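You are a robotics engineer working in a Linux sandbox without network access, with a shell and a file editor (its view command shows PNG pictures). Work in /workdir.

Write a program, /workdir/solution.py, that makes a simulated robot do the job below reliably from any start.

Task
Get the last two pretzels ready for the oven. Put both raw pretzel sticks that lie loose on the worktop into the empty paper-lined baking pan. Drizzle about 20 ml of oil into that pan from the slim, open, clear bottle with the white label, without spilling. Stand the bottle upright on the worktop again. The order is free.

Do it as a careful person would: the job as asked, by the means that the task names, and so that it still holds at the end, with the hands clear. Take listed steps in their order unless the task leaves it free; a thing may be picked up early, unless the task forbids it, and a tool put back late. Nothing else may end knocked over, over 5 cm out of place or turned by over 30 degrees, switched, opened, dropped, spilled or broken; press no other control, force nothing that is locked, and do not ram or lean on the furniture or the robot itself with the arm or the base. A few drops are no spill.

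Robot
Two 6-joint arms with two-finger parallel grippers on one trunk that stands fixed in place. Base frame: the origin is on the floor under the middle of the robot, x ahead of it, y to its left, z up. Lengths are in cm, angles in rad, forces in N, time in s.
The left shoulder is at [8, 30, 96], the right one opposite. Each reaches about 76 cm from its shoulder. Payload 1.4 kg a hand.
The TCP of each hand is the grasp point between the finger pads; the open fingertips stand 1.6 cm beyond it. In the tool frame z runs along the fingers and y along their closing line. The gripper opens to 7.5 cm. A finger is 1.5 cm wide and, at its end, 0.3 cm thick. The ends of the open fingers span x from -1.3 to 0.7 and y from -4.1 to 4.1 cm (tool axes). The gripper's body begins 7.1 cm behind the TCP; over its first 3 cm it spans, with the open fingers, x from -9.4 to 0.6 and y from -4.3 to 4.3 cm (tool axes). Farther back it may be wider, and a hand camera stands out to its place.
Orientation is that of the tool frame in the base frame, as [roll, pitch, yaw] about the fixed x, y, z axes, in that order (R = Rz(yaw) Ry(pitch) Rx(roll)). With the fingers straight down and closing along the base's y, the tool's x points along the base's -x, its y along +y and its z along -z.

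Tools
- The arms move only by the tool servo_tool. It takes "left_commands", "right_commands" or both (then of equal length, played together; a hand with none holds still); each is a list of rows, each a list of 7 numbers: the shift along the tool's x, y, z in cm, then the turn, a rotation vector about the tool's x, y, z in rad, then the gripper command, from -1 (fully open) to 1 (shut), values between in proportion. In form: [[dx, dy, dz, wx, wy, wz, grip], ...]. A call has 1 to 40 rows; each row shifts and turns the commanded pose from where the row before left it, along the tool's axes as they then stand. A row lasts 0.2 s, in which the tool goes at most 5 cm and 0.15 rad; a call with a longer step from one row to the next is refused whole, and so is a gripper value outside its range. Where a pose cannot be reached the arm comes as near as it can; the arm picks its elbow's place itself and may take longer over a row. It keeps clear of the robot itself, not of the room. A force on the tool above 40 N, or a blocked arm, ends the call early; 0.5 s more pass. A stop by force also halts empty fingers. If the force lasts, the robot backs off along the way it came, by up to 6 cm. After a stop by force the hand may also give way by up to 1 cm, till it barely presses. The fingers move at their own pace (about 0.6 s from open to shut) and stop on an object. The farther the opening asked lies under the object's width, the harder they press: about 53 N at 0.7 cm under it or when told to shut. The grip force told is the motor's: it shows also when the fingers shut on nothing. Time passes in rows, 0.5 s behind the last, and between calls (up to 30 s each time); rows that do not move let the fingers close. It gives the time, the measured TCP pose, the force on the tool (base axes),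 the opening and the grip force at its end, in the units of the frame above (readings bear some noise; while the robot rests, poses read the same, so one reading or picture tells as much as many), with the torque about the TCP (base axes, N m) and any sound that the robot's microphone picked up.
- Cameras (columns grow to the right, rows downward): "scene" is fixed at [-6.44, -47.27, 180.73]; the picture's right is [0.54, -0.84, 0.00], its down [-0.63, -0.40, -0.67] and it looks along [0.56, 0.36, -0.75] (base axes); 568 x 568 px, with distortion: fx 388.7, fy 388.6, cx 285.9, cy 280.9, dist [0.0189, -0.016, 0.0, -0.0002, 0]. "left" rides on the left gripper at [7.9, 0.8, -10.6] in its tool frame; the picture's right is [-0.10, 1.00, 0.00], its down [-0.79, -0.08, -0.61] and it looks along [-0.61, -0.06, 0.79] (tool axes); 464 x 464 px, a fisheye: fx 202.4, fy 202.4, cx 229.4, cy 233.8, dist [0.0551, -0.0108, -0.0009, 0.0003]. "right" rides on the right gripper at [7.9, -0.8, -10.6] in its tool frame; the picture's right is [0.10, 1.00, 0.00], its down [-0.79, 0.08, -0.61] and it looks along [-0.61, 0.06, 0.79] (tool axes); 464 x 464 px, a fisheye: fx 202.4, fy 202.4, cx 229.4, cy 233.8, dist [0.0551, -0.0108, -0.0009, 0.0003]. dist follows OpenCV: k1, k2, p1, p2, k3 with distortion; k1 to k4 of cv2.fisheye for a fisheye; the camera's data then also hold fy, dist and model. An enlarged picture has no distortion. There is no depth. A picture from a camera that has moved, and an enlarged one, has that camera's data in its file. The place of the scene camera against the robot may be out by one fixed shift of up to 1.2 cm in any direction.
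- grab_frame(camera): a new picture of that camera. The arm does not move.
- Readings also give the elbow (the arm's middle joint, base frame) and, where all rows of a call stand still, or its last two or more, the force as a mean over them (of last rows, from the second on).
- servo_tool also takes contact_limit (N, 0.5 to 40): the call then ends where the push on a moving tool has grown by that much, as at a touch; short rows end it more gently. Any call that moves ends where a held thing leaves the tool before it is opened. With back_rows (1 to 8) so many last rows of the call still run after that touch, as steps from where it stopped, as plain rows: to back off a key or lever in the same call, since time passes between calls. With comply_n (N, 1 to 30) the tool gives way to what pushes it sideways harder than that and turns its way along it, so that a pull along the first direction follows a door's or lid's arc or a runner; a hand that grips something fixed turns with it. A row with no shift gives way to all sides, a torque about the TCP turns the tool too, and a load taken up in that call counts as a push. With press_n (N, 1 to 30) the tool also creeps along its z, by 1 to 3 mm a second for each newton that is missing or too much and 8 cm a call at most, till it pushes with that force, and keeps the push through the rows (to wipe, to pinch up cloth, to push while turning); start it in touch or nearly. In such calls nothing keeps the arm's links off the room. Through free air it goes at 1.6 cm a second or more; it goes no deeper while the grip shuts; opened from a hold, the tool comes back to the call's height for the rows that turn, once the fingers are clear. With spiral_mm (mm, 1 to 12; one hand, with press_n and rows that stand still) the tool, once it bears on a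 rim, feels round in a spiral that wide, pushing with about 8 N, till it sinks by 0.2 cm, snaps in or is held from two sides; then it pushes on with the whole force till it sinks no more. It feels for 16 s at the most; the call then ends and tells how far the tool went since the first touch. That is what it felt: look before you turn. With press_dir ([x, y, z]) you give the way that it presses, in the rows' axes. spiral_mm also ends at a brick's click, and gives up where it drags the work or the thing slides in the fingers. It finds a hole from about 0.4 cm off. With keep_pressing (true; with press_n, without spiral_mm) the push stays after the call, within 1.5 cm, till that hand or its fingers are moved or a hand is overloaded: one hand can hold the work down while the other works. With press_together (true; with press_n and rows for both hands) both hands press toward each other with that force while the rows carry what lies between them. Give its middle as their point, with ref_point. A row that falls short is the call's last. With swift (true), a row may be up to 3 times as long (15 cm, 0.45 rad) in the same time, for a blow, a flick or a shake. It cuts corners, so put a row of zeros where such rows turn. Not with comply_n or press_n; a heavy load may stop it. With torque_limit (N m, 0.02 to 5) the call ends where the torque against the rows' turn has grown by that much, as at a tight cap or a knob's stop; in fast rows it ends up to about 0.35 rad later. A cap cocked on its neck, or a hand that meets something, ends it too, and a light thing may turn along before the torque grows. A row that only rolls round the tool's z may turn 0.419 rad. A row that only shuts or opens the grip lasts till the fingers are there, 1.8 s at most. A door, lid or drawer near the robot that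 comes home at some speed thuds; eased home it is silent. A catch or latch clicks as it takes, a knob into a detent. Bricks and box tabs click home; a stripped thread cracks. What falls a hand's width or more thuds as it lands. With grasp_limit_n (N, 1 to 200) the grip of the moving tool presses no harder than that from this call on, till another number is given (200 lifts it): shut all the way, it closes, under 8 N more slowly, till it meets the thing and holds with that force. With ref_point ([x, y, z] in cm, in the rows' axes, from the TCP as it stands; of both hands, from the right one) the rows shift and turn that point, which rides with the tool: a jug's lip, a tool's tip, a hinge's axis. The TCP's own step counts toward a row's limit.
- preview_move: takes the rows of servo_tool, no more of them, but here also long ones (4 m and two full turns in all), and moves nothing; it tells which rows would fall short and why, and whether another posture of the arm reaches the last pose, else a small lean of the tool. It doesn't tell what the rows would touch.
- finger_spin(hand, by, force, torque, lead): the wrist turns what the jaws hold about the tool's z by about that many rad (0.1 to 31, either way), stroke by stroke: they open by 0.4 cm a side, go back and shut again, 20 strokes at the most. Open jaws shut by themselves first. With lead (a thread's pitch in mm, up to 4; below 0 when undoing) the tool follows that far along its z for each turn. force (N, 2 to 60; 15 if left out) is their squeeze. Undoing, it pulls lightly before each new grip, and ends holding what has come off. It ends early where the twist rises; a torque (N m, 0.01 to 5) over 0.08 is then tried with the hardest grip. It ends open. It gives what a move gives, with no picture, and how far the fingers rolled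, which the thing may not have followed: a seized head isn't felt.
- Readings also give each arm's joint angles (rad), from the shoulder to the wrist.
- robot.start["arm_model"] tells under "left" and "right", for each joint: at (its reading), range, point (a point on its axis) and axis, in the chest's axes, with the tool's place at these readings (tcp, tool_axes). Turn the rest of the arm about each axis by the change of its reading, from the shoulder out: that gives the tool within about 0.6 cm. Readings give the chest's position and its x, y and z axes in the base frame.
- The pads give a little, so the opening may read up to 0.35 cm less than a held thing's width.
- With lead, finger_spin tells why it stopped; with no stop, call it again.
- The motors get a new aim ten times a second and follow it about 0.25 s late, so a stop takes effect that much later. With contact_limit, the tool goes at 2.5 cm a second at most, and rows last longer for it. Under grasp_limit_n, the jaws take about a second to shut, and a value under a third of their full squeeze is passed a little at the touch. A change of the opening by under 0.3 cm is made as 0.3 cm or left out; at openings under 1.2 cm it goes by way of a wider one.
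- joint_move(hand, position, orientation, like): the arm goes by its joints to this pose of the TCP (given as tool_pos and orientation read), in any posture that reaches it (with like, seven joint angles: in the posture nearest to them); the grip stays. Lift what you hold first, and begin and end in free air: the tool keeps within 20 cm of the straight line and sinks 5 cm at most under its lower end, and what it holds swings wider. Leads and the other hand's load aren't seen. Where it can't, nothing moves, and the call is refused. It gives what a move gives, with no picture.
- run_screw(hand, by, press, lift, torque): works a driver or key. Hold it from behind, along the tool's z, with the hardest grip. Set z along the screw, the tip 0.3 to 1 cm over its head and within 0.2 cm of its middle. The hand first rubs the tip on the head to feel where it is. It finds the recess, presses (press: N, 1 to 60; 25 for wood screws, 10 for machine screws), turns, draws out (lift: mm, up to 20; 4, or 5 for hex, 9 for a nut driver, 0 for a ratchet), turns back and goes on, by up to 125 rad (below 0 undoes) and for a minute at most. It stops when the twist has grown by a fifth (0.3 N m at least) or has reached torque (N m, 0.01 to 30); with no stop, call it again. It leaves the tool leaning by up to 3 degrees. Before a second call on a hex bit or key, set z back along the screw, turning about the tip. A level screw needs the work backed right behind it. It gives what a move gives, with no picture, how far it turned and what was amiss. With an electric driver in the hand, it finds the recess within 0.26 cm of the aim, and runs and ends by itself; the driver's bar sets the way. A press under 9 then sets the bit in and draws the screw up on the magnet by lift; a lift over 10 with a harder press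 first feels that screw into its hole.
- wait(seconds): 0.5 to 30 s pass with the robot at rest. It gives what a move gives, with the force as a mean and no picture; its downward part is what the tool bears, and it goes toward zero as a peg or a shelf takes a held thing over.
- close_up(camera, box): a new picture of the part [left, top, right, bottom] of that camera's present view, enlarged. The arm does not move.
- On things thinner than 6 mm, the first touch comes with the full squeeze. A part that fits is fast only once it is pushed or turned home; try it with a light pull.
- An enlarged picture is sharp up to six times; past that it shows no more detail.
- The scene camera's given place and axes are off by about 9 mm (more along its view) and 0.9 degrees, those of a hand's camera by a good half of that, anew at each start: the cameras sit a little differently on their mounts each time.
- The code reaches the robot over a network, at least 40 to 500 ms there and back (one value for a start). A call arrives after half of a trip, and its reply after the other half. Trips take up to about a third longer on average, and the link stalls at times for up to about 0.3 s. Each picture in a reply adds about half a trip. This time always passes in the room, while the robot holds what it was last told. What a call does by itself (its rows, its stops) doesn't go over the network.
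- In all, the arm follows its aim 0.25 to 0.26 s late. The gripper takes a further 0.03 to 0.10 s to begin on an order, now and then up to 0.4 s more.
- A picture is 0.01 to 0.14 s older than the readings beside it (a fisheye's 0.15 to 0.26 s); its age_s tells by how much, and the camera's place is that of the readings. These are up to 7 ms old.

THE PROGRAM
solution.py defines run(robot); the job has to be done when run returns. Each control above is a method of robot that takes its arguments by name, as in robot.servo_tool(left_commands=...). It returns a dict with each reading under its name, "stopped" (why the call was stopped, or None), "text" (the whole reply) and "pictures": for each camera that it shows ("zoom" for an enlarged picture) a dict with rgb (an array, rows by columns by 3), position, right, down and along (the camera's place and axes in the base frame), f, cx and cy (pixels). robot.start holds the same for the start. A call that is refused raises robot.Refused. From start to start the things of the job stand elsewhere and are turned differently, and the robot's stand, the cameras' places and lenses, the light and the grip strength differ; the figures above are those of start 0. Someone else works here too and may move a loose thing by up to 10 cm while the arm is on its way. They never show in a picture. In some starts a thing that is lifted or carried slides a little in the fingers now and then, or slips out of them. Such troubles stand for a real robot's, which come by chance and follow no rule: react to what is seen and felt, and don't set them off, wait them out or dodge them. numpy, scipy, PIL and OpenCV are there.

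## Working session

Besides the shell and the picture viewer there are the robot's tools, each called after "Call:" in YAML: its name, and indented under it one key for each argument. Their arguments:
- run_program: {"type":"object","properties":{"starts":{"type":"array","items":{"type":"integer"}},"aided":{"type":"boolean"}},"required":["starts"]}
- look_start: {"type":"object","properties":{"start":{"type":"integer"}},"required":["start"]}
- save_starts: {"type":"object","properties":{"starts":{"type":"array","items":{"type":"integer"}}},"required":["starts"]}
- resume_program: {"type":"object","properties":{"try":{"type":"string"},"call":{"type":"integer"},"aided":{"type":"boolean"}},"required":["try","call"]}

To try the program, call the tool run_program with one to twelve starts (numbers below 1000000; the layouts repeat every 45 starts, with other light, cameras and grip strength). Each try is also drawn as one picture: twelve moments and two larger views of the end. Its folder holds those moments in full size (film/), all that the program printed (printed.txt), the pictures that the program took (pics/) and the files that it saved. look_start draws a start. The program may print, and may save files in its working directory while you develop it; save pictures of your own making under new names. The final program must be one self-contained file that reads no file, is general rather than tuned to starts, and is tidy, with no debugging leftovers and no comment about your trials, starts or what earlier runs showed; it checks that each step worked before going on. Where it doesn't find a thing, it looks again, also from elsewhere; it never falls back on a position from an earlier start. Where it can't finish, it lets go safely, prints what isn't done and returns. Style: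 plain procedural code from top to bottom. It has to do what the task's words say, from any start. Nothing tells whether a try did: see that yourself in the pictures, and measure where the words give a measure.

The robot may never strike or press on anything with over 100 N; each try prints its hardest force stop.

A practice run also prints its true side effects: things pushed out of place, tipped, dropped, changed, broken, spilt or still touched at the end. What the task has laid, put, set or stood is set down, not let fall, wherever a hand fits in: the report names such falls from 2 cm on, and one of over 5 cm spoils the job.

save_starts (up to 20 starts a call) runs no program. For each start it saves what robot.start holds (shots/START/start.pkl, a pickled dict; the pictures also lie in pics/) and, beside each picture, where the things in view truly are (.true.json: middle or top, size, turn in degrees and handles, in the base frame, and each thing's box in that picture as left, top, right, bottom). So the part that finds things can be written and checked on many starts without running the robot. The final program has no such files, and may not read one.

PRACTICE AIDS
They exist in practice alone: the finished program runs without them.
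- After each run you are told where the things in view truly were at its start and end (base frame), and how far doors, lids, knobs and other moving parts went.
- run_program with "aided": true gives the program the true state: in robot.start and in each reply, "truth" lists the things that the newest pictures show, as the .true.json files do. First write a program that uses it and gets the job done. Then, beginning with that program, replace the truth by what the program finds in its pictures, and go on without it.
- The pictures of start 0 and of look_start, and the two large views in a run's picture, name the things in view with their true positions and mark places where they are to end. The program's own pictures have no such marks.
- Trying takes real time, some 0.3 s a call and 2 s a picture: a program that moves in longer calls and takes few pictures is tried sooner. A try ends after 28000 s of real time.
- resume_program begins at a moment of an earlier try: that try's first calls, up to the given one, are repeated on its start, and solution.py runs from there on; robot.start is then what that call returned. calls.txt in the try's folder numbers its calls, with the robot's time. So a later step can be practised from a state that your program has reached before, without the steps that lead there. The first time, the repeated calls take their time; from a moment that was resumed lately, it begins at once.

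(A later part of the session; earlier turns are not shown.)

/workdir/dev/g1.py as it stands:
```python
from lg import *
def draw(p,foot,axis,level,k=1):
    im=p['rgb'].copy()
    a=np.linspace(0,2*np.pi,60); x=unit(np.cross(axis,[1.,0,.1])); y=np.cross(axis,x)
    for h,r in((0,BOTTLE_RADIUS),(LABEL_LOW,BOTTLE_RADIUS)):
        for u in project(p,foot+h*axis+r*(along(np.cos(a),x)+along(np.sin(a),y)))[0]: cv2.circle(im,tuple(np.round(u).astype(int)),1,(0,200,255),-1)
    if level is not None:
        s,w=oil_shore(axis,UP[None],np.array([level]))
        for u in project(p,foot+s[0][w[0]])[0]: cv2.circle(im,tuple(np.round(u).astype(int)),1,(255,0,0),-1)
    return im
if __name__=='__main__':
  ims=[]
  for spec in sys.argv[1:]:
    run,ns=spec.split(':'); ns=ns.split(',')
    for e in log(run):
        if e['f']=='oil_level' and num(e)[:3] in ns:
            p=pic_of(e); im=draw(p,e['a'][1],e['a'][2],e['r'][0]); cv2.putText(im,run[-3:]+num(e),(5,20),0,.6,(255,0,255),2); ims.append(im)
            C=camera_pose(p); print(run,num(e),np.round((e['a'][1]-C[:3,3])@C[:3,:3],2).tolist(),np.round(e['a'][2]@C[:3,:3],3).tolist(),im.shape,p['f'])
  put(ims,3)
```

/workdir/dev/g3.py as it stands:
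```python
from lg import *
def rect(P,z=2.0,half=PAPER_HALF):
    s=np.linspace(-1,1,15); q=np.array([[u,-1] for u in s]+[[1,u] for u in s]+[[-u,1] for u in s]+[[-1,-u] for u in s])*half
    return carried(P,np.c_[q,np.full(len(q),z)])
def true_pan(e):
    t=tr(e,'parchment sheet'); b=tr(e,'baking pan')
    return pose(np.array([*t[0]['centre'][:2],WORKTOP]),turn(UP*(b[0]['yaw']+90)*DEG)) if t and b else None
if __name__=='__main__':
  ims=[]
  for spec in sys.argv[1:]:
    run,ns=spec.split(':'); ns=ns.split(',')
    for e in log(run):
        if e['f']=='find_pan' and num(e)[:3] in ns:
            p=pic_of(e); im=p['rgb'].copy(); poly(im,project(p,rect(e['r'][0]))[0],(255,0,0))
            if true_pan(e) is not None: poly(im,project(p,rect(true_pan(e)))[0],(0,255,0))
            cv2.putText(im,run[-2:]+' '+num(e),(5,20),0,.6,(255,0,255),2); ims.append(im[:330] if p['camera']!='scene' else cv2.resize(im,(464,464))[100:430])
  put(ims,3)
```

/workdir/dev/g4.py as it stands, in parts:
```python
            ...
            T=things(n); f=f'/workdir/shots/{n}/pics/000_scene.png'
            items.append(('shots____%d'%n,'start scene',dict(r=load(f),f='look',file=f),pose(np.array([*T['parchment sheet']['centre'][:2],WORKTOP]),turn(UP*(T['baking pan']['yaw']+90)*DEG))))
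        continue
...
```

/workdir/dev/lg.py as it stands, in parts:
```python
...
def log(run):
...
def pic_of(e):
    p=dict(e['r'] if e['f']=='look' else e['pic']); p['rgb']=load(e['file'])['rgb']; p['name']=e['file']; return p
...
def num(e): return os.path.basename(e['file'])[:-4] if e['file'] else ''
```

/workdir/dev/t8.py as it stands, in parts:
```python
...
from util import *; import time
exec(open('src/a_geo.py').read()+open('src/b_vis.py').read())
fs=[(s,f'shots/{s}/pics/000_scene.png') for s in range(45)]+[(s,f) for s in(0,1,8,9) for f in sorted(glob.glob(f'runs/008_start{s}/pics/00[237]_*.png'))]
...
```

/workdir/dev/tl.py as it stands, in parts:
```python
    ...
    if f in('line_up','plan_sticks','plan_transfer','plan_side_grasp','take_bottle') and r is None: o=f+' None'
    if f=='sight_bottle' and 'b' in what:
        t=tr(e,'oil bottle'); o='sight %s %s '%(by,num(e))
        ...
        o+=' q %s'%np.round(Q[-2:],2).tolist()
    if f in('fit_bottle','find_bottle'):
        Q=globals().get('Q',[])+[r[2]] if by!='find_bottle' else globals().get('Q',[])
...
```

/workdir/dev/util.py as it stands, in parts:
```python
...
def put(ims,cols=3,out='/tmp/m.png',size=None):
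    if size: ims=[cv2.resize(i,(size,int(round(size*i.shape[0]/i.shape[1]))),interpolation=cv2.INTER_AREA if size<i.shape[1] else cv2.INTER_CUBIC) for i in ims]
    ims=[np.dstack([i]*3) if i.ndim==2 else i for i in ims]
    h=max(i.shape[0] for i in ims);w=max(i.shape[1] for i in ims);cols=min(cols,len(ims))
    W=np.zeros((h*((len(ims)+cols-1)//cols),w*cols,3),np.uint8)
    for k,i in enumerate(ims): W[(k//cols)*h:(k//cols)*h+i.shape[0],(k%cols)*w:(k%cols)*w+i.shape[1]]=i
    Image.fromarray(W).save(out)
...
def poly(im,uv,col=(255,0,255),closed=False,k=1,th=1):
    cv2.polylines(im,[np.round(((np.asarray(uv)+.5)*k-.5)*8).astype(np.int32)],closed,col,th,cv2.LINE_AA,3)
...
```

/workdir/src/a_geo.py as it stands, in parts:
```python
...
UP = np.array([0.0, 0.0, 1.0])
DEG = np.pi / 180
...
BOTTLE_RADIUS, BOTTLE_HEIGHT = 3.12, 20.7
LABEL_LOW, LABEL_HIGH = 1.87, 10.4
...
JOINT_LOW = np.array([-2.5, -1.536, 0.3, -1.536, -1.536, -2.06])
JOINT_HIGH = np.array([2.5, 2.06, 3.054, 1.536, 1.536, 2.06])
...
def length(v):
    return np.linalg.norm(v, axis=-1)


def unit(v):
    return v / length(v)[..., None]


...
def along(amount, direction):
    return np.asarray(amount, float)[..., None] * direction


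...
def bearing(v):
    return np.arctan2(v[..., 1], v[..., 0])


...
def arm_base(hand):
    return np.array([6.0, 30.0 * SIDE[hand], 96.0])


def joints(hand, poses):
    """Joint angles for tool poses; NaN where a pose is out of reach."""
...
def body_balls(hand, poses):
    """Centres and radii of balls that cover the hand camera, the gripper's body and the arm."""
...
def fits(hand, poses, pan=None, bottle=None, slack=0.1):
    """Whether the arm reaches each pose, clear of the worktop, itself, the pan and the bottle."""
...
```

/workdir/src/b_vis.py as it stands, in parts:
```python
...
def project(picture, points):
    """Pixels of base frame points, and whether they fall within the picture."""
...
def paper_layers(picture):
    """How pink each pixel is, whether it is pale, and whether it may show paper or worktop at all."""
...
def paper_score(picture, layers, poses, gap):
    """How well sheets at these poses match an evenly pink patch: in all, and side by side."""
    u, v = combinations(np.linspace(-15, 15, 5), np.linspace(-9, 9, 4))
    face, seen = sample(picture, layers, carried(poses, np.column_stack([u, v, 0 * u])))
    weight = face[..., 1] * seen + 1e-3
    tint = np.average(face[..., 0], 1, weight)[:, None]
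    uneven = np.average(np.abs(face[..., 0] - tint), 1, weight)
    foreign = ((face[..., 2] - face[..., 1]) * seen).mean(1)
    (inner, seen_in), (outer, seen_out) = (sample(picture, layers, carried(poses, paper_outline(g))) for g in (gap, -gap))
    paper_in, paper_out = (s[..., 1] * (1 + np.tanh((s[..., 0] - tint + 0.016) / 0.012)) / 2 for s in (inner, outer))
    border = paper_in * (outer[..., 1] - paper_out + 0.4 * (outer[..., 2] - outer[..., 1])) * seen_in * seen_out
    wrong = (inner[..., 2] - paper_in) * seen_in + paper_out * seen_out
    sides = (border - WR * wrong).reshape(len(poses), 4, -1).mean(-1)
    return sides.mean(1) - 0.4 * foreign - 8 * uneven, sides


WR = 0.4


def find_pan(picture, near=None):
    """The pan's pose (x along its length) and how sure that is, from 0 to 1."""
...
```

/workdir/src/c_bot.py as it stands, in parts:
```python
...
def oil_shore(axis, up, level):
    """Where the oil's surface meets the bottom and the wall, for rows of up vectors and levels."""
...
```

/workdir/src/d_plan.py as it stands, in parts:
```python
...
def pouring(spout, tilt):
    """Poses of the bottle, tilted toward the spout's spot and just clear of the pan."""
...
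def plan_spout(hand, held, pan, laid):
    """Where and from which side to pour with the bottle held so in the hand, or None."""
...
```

```bash
cd /workdir && sed -i "s/T\['parchment sheet'\]\['centre'\]/T.get('parchment sheet',T['baking pan'])['centre']/" dev/g4.py && export OMP_NUM_THREADS=1; time python3 dev/g4.py 010_start{0,1,3,5,9,19} shots
```

```text
lay left 11 good 11 err 3.2 q [0.14, 0.25, 0.29, 0.38]
    
lay right 9 good 7 err 2.1 q [0.25, 0.26, 0.27, 0.3]
    
start scene 45 good 41 err 2.0 q [0.0, 0.3, 0.44, 0.71]
    22 000 -9,-2/0 q0.12 s1.0
sur left 26 good 18 err 3.2 q [0.31, 0.45, 0.48, 0.59]
    1 136 11,-2/-4 q0.25 s0.4 | 1 209 16,-5/-6 q0.30 s1.0 | 1 213 5,-2/-1 q0.38 s0.6 | 1 284 13,-13/-76 q0.26 s1.0 | 1 290 6,-1/-2 q0.24 s0.4 | 5 131 16,-14/-86 q0.21 s0.5
sur right 26 good 18 err 2.2 q [0.38, 0.43, 0.6, 0.67]
    0 147 2,-4/4 q0.60 s1.0 | 1 180 -5,-2/10 q0.26 s0.5 | 19 035 -14,-2/-83 q0.20 s1.0
sur scene 26 good 22 err 2.0 q [0.02, 0.11, 0.39, 0.63]
    19 037 2,7/2 q0.71 s1.0
real	1m12.076s
user	1m49.899s
sys	0m26.791s
```

```bash
cd /workdir && cat >> dev/g4.py <<'EOF'
bad=[(it,r) for it,r in zip(items,R) if 'scene' in r[1] and (r[5]<0.2 or length(r[3])>5)]
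ims=[]
for it,r in bad[:12]:
    p=pic_of(it[2]); l=paper_layers(p); g=np.clip(128+l[...,0]*1500,0,255).astype(np.uint8); v=np.dstack([g]*3); v[l[...,1]==0]=(0,0,90); v[l[...,2]==0]=(90,90,0)
    poly(v,project(p,rect(it[3]))[0],(0,255,0)); poly(v,project(p,rect(find_pan(p)[0]))[0],(255,0,0)); cv2.putText(v,'%s %s %.2f'%(r[0][9:],r[2][:3],r[5]),(100,180),0,.6,(255,0,255),2); ims.append(v[150:470,90:500])
if ims: put(ims,4)
EOF
export OMP_NUM_THREADS=1; python3 dev/g4.py 010_start{1,19} shots >/dev/null
```

```text
(no output)
```

View /tmp/m.png

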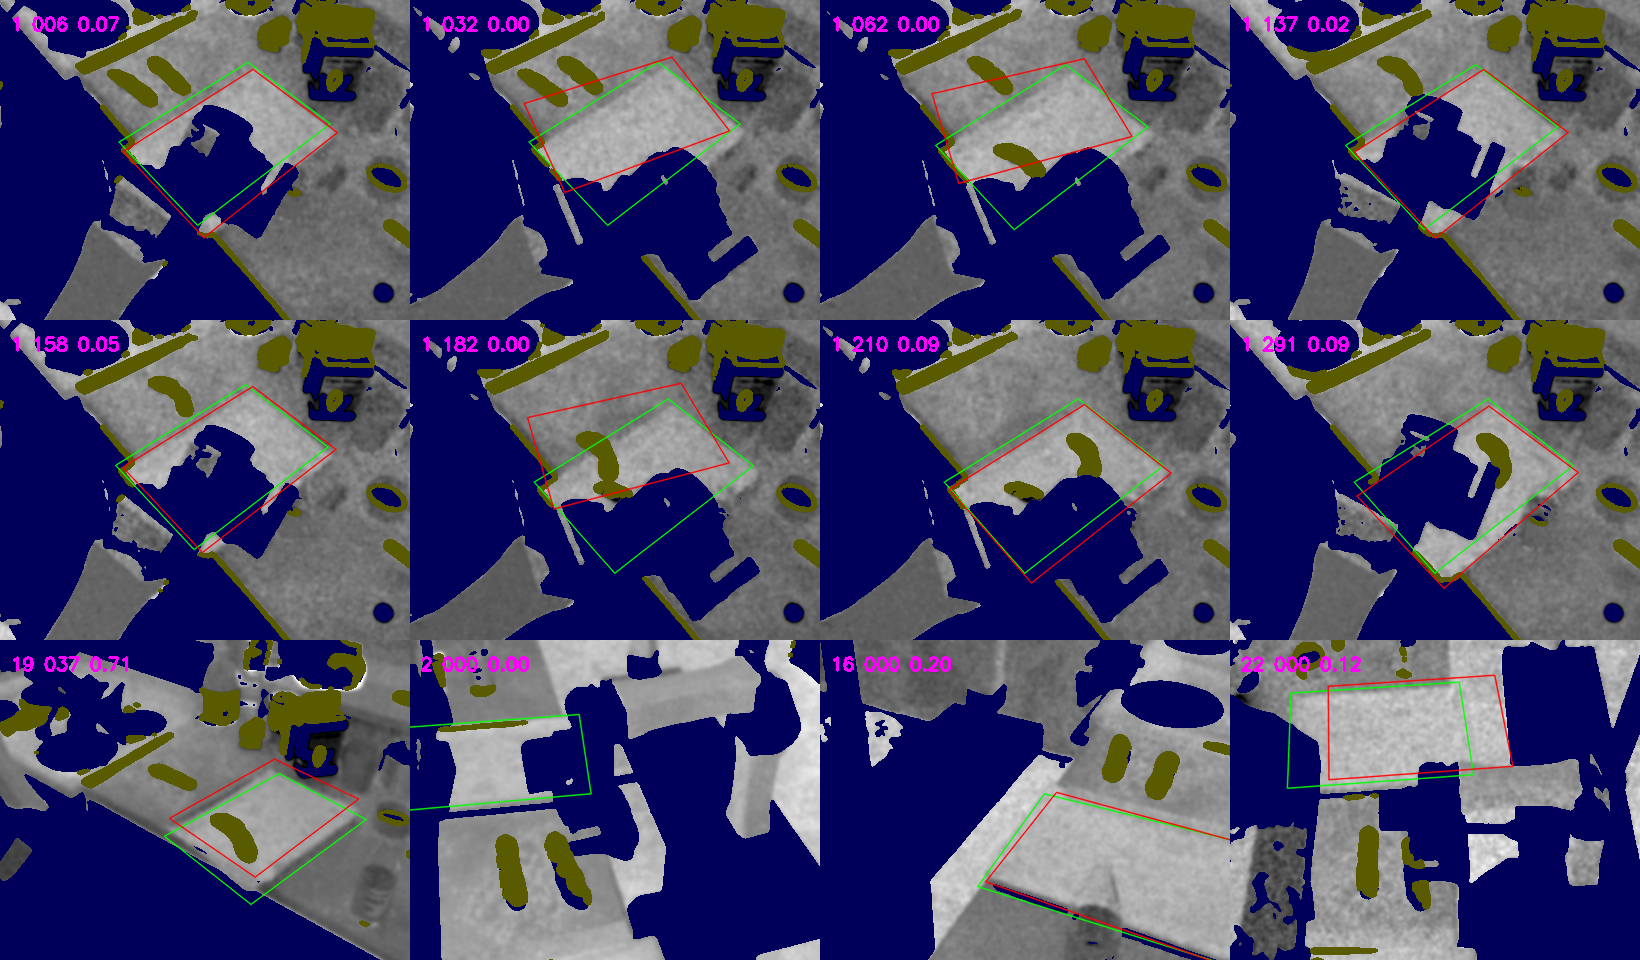

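```bash
cd /workdir && python3 - <<'EOF'
s=open('src/b_vis.py').read()
s=s.replace("    wrong = (inner[..., 2] - paper_in) * seen_in + paper_out * seen_out\n","    wrong = (inner[..., 1] - paper_in) * seen_in + paper_out * seen_out\n")
s=s.replace("- 0.4 * foreign","- 0.25 * foreign").replace("WR * wrong","0.4 * wrong").replace("WR = 0.4\n\n\n","")
open('src/b_vis.py','w').write(s)
EOF
export OMP_NUM_THREADS=1; time python3 dev/g4.py 010_start{0,1,3,5,9,19} shots
```

```text
lay left 11 good 10 err 2.7 q [0.14, 0.26, 0.32, 0.42]
    0 183 -0,-5/2 q0.31 s0.6
lay right 9 good 7 err 2.6 q [0.27, 0.27, 0.3, 0.33]
    1 206 -6,-2/-3 q0.24 s0.5
start scene 45 good 41 err 2.0 q [0.0, 0.29, 0.48, 0.71]
    22 000 -9,-2/-0 q0.14 s1.0 | 25 000 -10,0/1 q0.19 s1.0
sur left 26 good 17 err 3.1 q [0.36, 0.45, 0.47, 0.59]
    1 136 10,-2/-3 q0.24 s0.4 | 1 209 16,-5/-6 q0.30 s1.0 | 1 213 5,-2/-1 q0.38 s0.6 | 1 284 13,-13/-76 q0.27 s1.0 | 1 290 7,-1/-2 q0.24 s0.4 | 3 005 -13,-1/7 q0.22 s1.0 | 5 131 16,-14/-86 q0.21 s0.5
sur right 26 good 18 err 2.1 q [0.38, 0.43, 0.6, 0.68]
    0 147 2,-4/3 q0.60 s1.0 | 1 180 -5,-2/10 q0.27 s0.5
sur scene 26 good 25 err 2.0 q [0.21, 0.29, 0.47, 0.66]
    19 037 2,7/2 q0.71 s1.0
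real	1m17.710s
user	1m57.151s
sys	0m25.397s
```

```bash
cd /workdir && cat > dev/g6.py <<'EOF'
from lg import *
def outline(im,p,foot,axis,col):
    a=np.linspace(0,2*np.pi,30); x=unit(np.cross(axis,[1.,0,.1])); y=np.cross(axis,x)
    for h in(0,LABEL_LOW,LABEL_HIGH): poly(im,project(p,foot+h*axis+BOTTLE_RADIUS*(along(np.cos(a),x)+along(np.sin(a),y)))[0],col)
if __name__=='__main__':
  ims=[]
  for spec in sys.argv[1:]:
    run,ns=spec.split(':'); ns=ns.split(','); on=False
    for e in log(run):
        if e['f']=='find_bottle': on=num(e)[:3] in ns
        if on and (e['f']=='find_bottle' or e['f']=='fit_bottle' and e['by'][-1]=='sight_bottle') and e['r'][0] is not None:
            p=pic_of(e); im=p['rgb'].copy(); outline(im,p,*e['r'][:2],(255,0,0)); cv2.putText(im,'%s %s %.2f'%(run[9:],num(e),e['r'][2]),(5,20),0,.6,(255,0,255),2); ims.append(im)
  put(ims,4,size=400)
EOF
python3 dev/g6.py 010_start1:212,283,289,284 010_start0:097,158 010_start3:093 010_start5:231
```

```text
(no output)
```

View /tmp/m.png

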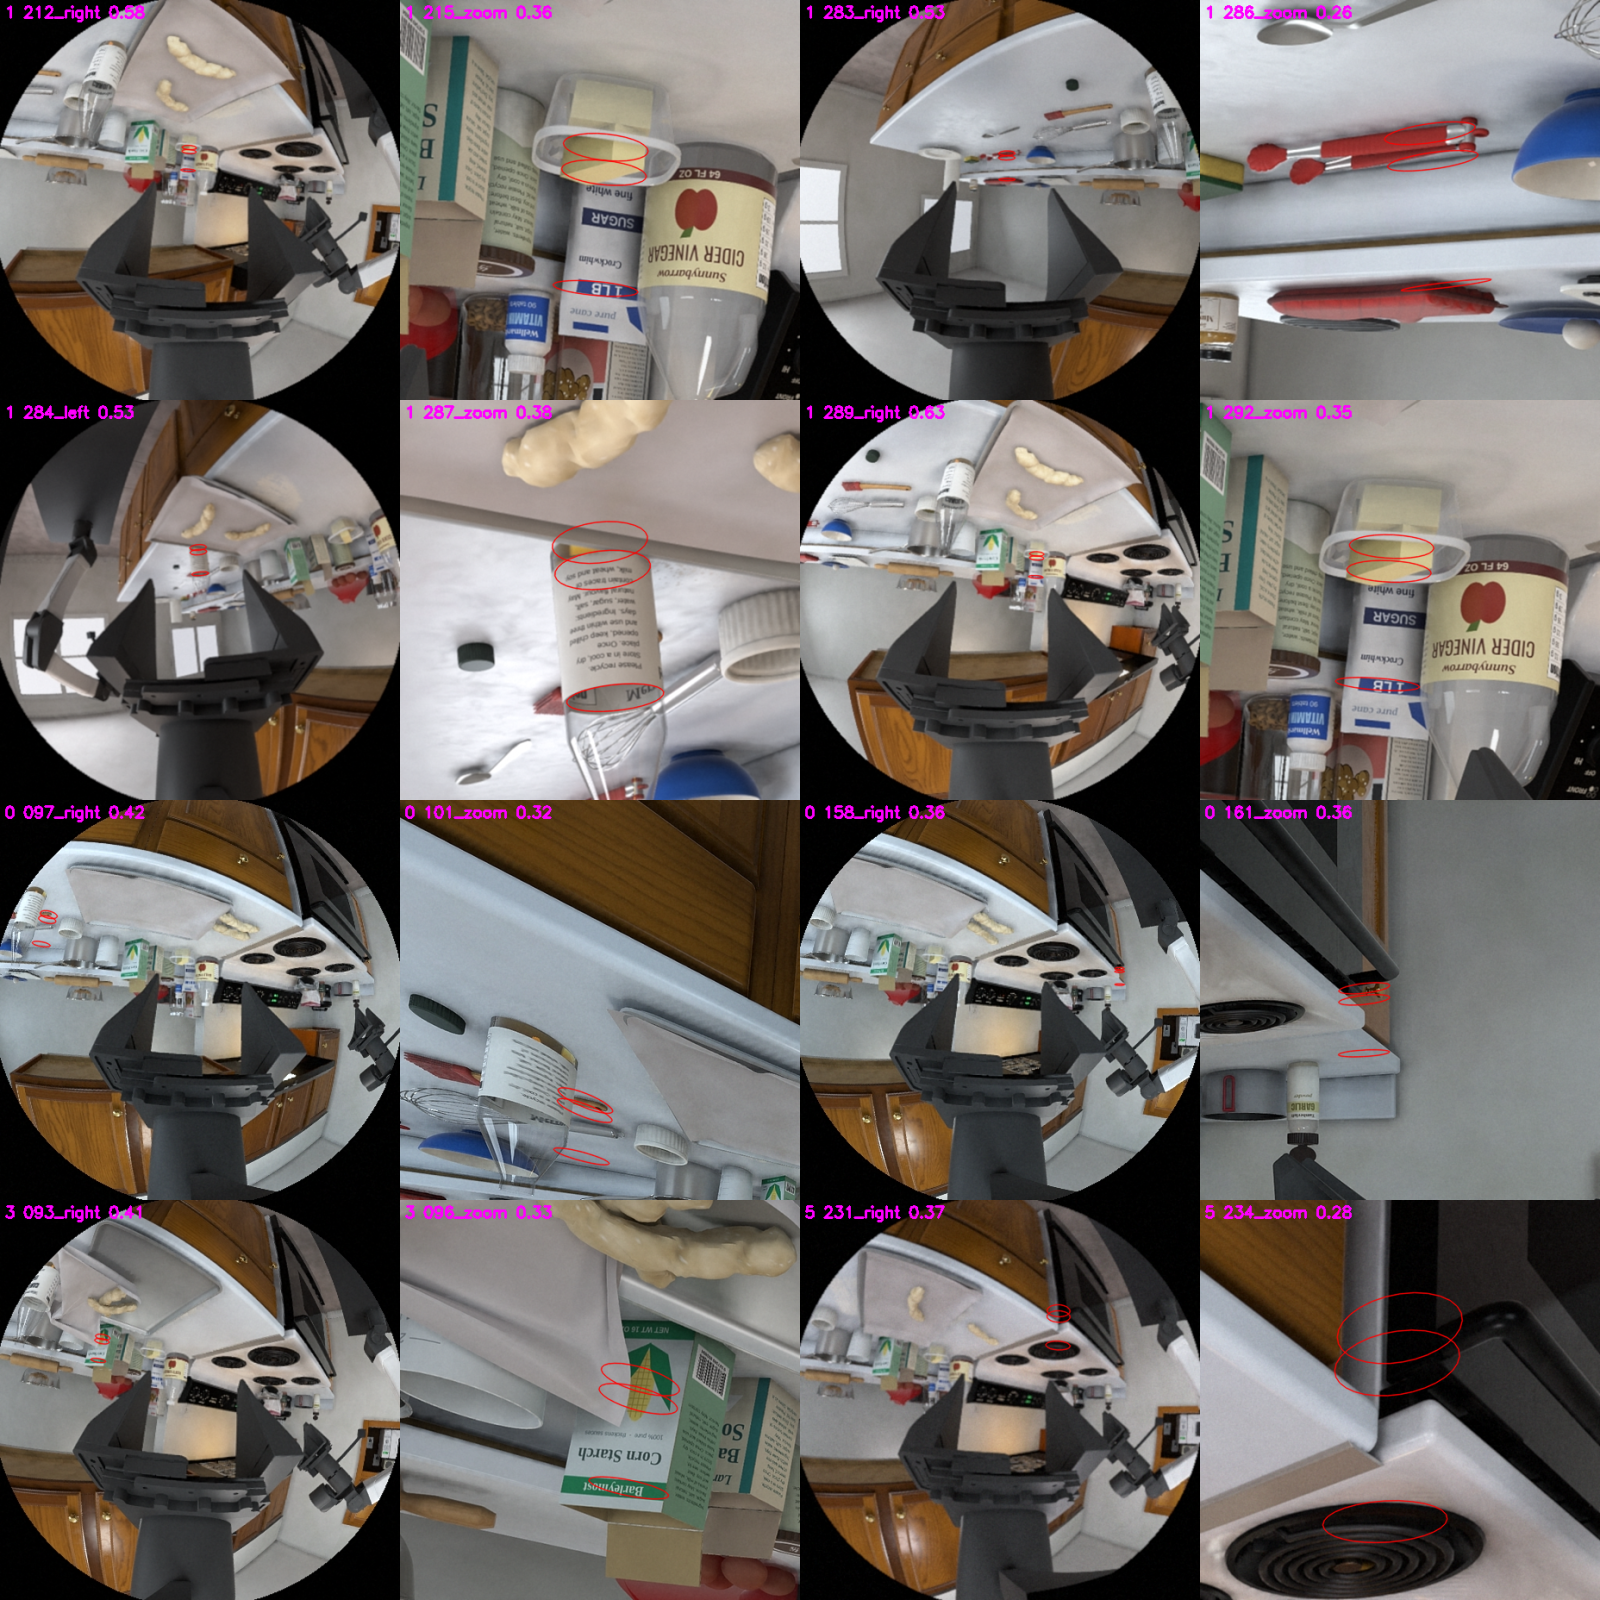

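```bash
cd /workdir && cat > dev/g7.py <<'EOF'
from lg import *
for run in('010_start0','010_start1','010_start5','010_start9'):
    for e in log(run):
        if e['f']=='take_bottle' and e['r']:
            job,h=e['a'][0],e['r']; sp=plan_spout(h.hand,h.held,job.pan,job.laid)
            print(run,e['n'],'pan',job.pan[:2,3],'held',h.held[:3,3],h.held[:3,2]/DEG,'x',h.held[:3,0]/DEG,'home',h.home[:3,3],None if sp is None else (sp.spot,sp.side,round(sp.azimuth/DEG)))
            spot=job.pan[:3,3]; tilts=np.array([0,25,50,70,90,104])*DEG
            for skew in(-12,-32,8):
                s=SimpleNamespace(spot=spot,side=1,azimuth=bearing(spot-arm_base(h.hand))+skew*DEG); T=pouring(s,tilts)@np.linalg.inv(h.held)
                q=joints(h.hand,T); b,r=body_balls(h.hand,T); m=np.minimum(q-JOINT_LOW,JOINT_HIGH-q); z=b[...,2]-r
                print('   ',skew,fits(h.hand,T,job.pan,slack=.13).astype(int),np.round(m.min(1),2).tolist(),m.argmin(1),z.min(1),z.argmin(1))
EOF
python3 dev/g7.py; python3 dev/tl.py 010_start1 o 371 450 | cut -c1-150 | head -40
```

```text
010_start0 175 pan [ 59.2 -27.7] held [ 7.6 -0.   2.7] [-53.7   0.3 -19.9] x [-19.9  -0.   53.7] home [ 56.3 -57.1  93.5] (array([ 59.2, -27.7,  91.8]), np.int64(1), -10)
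    -12 [1 1 1 1 1 1] [1.07, 1.19, 1.03, 0.78, 0.57, 0.46] [2 2 4 4 4 4] [ 99.9 102.9 104.5 101.7  97.2  95.6] [0 0 8 8 4 4]
    -32 [1 1 1 1 1 1] [1.01, 0.86, 0.64, 0.46, 0.3, 0.2] [2 4 4 4 4 4] [ 99.9 102.9 104.5 101.7  97.2  95.6] [0 0 8 8 4 4]
    8 [1 1 1 1 1 1] [1.07, 1.29, 1.16, 0.89, 0.58, 0.31] [4 4 5 5 5 5] [ 99.9 102.9 104.5 101.7  97.2  95.6] [0 0 8 8 4 4]
010_start1 203 pan [45.5 -8.8] held [ 7.8 -0.   2.7] [-54.2  -0.1 -18.5] x [-18.5   0.3  54.2] home [ 45.5 -25.2  90.9] (array([45.5, -8.8, 91.8]), np.int64(1), 16)
    -12 [1 1 1 1 1 1] [0.78, 0.89, 0.91, 0.78, 0.57, 0.46] [2 2 2 4 4 4] [ 99.7 102.8 104.4 101.6  97.2  95.6] [0 0 8 8 4 4]
    -32 [1 1 1 1 1 1] [0.74, 0.84, 0.61, 0.44, 0.3, 0.2] [2 4 4 4 4 4] [ 99.7 102.8 104.4 101.6  97.2  95.6] [0 0 8 8 4 4]
    8 [1 1 1 1 1 1] [0.98, 1.06, 0.96, 0.83, 0.57, 0.31] [2 2 2 2 5 5] [ 99.7 102.8 104.4 101.6  97.2  95.6] [0 0 8 8 4 4]
010_start5 189 pan [ 61.6 -24.7] held [ 7.9 -0.1  2.5] [-54.1   0.4 -19. ] x [-19.    0.3  54.1] home [ 51.7 -55.2  93. ] None
    -12 [1 1 1 1 1 0] [1.16, 1.29, 1.03, 0.79, 0.59, 0.49] [2 2 4 4 4 4] [ 99.8 102.8 104.4 101.6  97.2  95.6] [0 0 8 8 4 4]
    -32 [1 1 1 1 1 0] [1.01, 0.86, 0.64, 0.47, 0.31, 0.2] [4 4 4 4 4 4] [ 99.8 102.8 104.4 101.6  97.2  95.6] [0 0 8 8 4 4]
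    8 [1 1 1 1 1 0] [1.09, 1.25, 1.16, 0.9, 0.58, 0.32] [4 2 5 5 5 5] [ 99.8 102.8 104.4 101.6  97.2  95.6] [0 0 8 8 4 4]
010_start5 225 pan [ 62.  -24.9] held [7.6 0.  2.8] [-53.9  -0.  -19.4] x [-19.4  -0.1  53.9] home [ 52.  -55.5  93. ] (array([ 66. , -24.9,  91.8]), np.int64(1), -7)
    -12 [1 1 1 1 1 1] [1.17, 1.3, 1.03, 0.79, 0.59, 0.48] [2 2 4 4 4 4] [ 99.8 102.9 104.4 101.7  97.2  95.6] [0 0 8 8 4 4]
    -32 [1 1 1 1 1 1] [1.01, 0.86, 0.65, 0.47, 0.31, 0.2] [4 4 4 4 4 4] [ 99.8 102.9 104.4 101.7  97.2  95.6] [0 0 8 8 4 4]
    8 [1 1 1 1 1 1] [1.09, 1.24, 1.15, 0.89, 0.57, 0.31] [4 2 5 5 5 5] [ 99.8 102.9 104.4 101.7  97.2  95.6] [0 0 8 8 4 4]
010_start9 86 pan [54.9 -6.1] held [ 7.8 -0.1  2.6] [-53.7   0.1 -20. ] x [-20.   -0.4  53.7] home [ 57.1 -38.7  91.5] None
    -12 [1 1 1 1 1 0] [1.13, 1.25, 1.03, 0.78, 0.58, 0.47] [2 2 4 4 4 4] [100.  103.  104.4 101.6  97.   95.5] [0 0 8 8 4 4]
    -32 [1 1 1 1 1 0] [1.03, 0.87, 0.65, 0.47, 0.31, 0.2] [4 4 4 4 4 4] [100.  103.  104.4 101.6  97.   95.5] [0 0 8 8 4 4]
    8 [1 1 1 1 1 0] [1.08, 1.29, 1.16, 0.89, 0.58, 0.31] [4 2 5 5 5 5] [100.  103.  104.4 101.6  97.   95.5] [0 0 8 8 4 4]
010_start9 116 pan [54.9 -5.6] held [ 7.9 -0.   2.6] [-54.   -0.3 -19.1] x [-19.1  -0.1  54. ] home [ 57.7 -38.7  91.5] (array([50.9, -5.4, 91.8]), np.int64(-1), 41)
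    -12 [1 1 1 1 1 0] [1.12, 1.24, 1.03, 0.79, 0.59, 0.48] [2 2 4 4 4 4] [ 99.9 102.9 104.4 101.6  97.   95.4] [0 0 8 8 4 4]
    -32 [1 1 1 1 1 0] [1.01, 0.86, 0.64, 0.47, 0.31, 0.2] [4 4 4 4 4 4] [ 99.9 102.9 104.4 101.6  97.   95.4] [0 0 8 8 4 4]
    8 [1 1 1 1 1 0] [1.08, 1.3, 1.15, 0.88, 0.57, 0.3] [4 4 5 5 5 5] [ 99.9 102.9 104.4 101.6  97.   95.4] [0 0 8 8 4 4]
206 386.6 tilt 68.0 -> 67.2 True
208 388.3 oil 239_zoom tilt 67.0 (67) level 1.73 q0.45 V 122.9
210 391.8 oil 242_zoom tilt 67.0 (67) level 1.68 q0.45 V 119.6
212 394.5 oil 244_zoom tilt 67.0 (67) level 1.80 q0.46 V 127.3
214 397.2 oil 246_zoom tilt 67.0 (67) level 1.77 q0.45 V 125.6
216 399.9 oil 248_zoom tilt 67.0 (67) level 1.85 q0.46 V 130.5
217 402.4 tilt 74.0 -> 73.3 True
219 404.2 oil 251_zoom tilt 73.4 (73) level 0.83 q0.51 V 103.7
221 406.8 oil 253_zoom tilt 73.4 (73) level 0.83 q0.50 V 103.8
223 410.2 oil 255_zoom tilt 73.4 (73) level 0.83 q0.50 V 104.0
225 413.2 oil 258_zoom tilt 73.6 (73) level 0.81 q0.52 V 103.8
227 416.4 oil 260_zoom tilt 73.6 (73) level 0.81 q0.51 V 103.6
228 419.5 tilt 80.0 -> 80.2 True
230 421.2 oil 263_zoom tilt 80.1 (79) level 0.05 q0.58 V 99.5
232 424.5 oil 265_zoom tilt 80.1 (79) level 0.06 q0.58 V 100.5
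234 428.2 oil 267_zoom tilt 80.1 (80) level 0.07 q0.57 V 101.0
236 431.5 oil 269_zoom tilt 80.1 (80) level 0.08 q0.58 V 101.6
238 434.4 oil 271_zoom tilt 80.1 (80) level 0.09 q0.58 V 102.4
239 440.1 tilt 0.0 -> 1.9 True
```

```bash
cd /workdir && cat > dev/g8.py <<'EOF'
from g1 import *
ims=[]
for spec in sys.argv[1:]:
    run,ns=spec.split(':'); ns=ns.split(',')
    for e in log(run):
        if e['f']=='oil_level' and num(e)[:3] in ns:
            p=pic_of(e); im=cv2.resize(p['rgb'],None,fx=2,fy=2,interpolation=cv2.INTER_CUBIC)
            s,w=oil_shore(e['a'][2],UP[None],np.array([e['r'][0]]))
            for u in project(p,e['a'][1]+s[0][w[0]])[0][::2]: cv2.circle(im,tuple(np.round(2*u+.5).astype(int)),1,(255,0,0),-1)
            c=(2*project(p,e['a'][1]+e['a'][2]*.8)[0]).astype(int); im=im[max(0,c[1]-170):c[1]+150,max(0,c[0]-300):c[0]+300].copy()
            cv2.putText(im,run[9:]+' '+num(e),(5,20),0,.6,(255,0,255),2); ims.append(im)
put(ims,3)
EOF
python3 dev/g8.py 010_start1:239,251,263 010_start9:146,152,157 010_start5:263,274,287 010_start0:213,223,236
```

```text
(no output)
```

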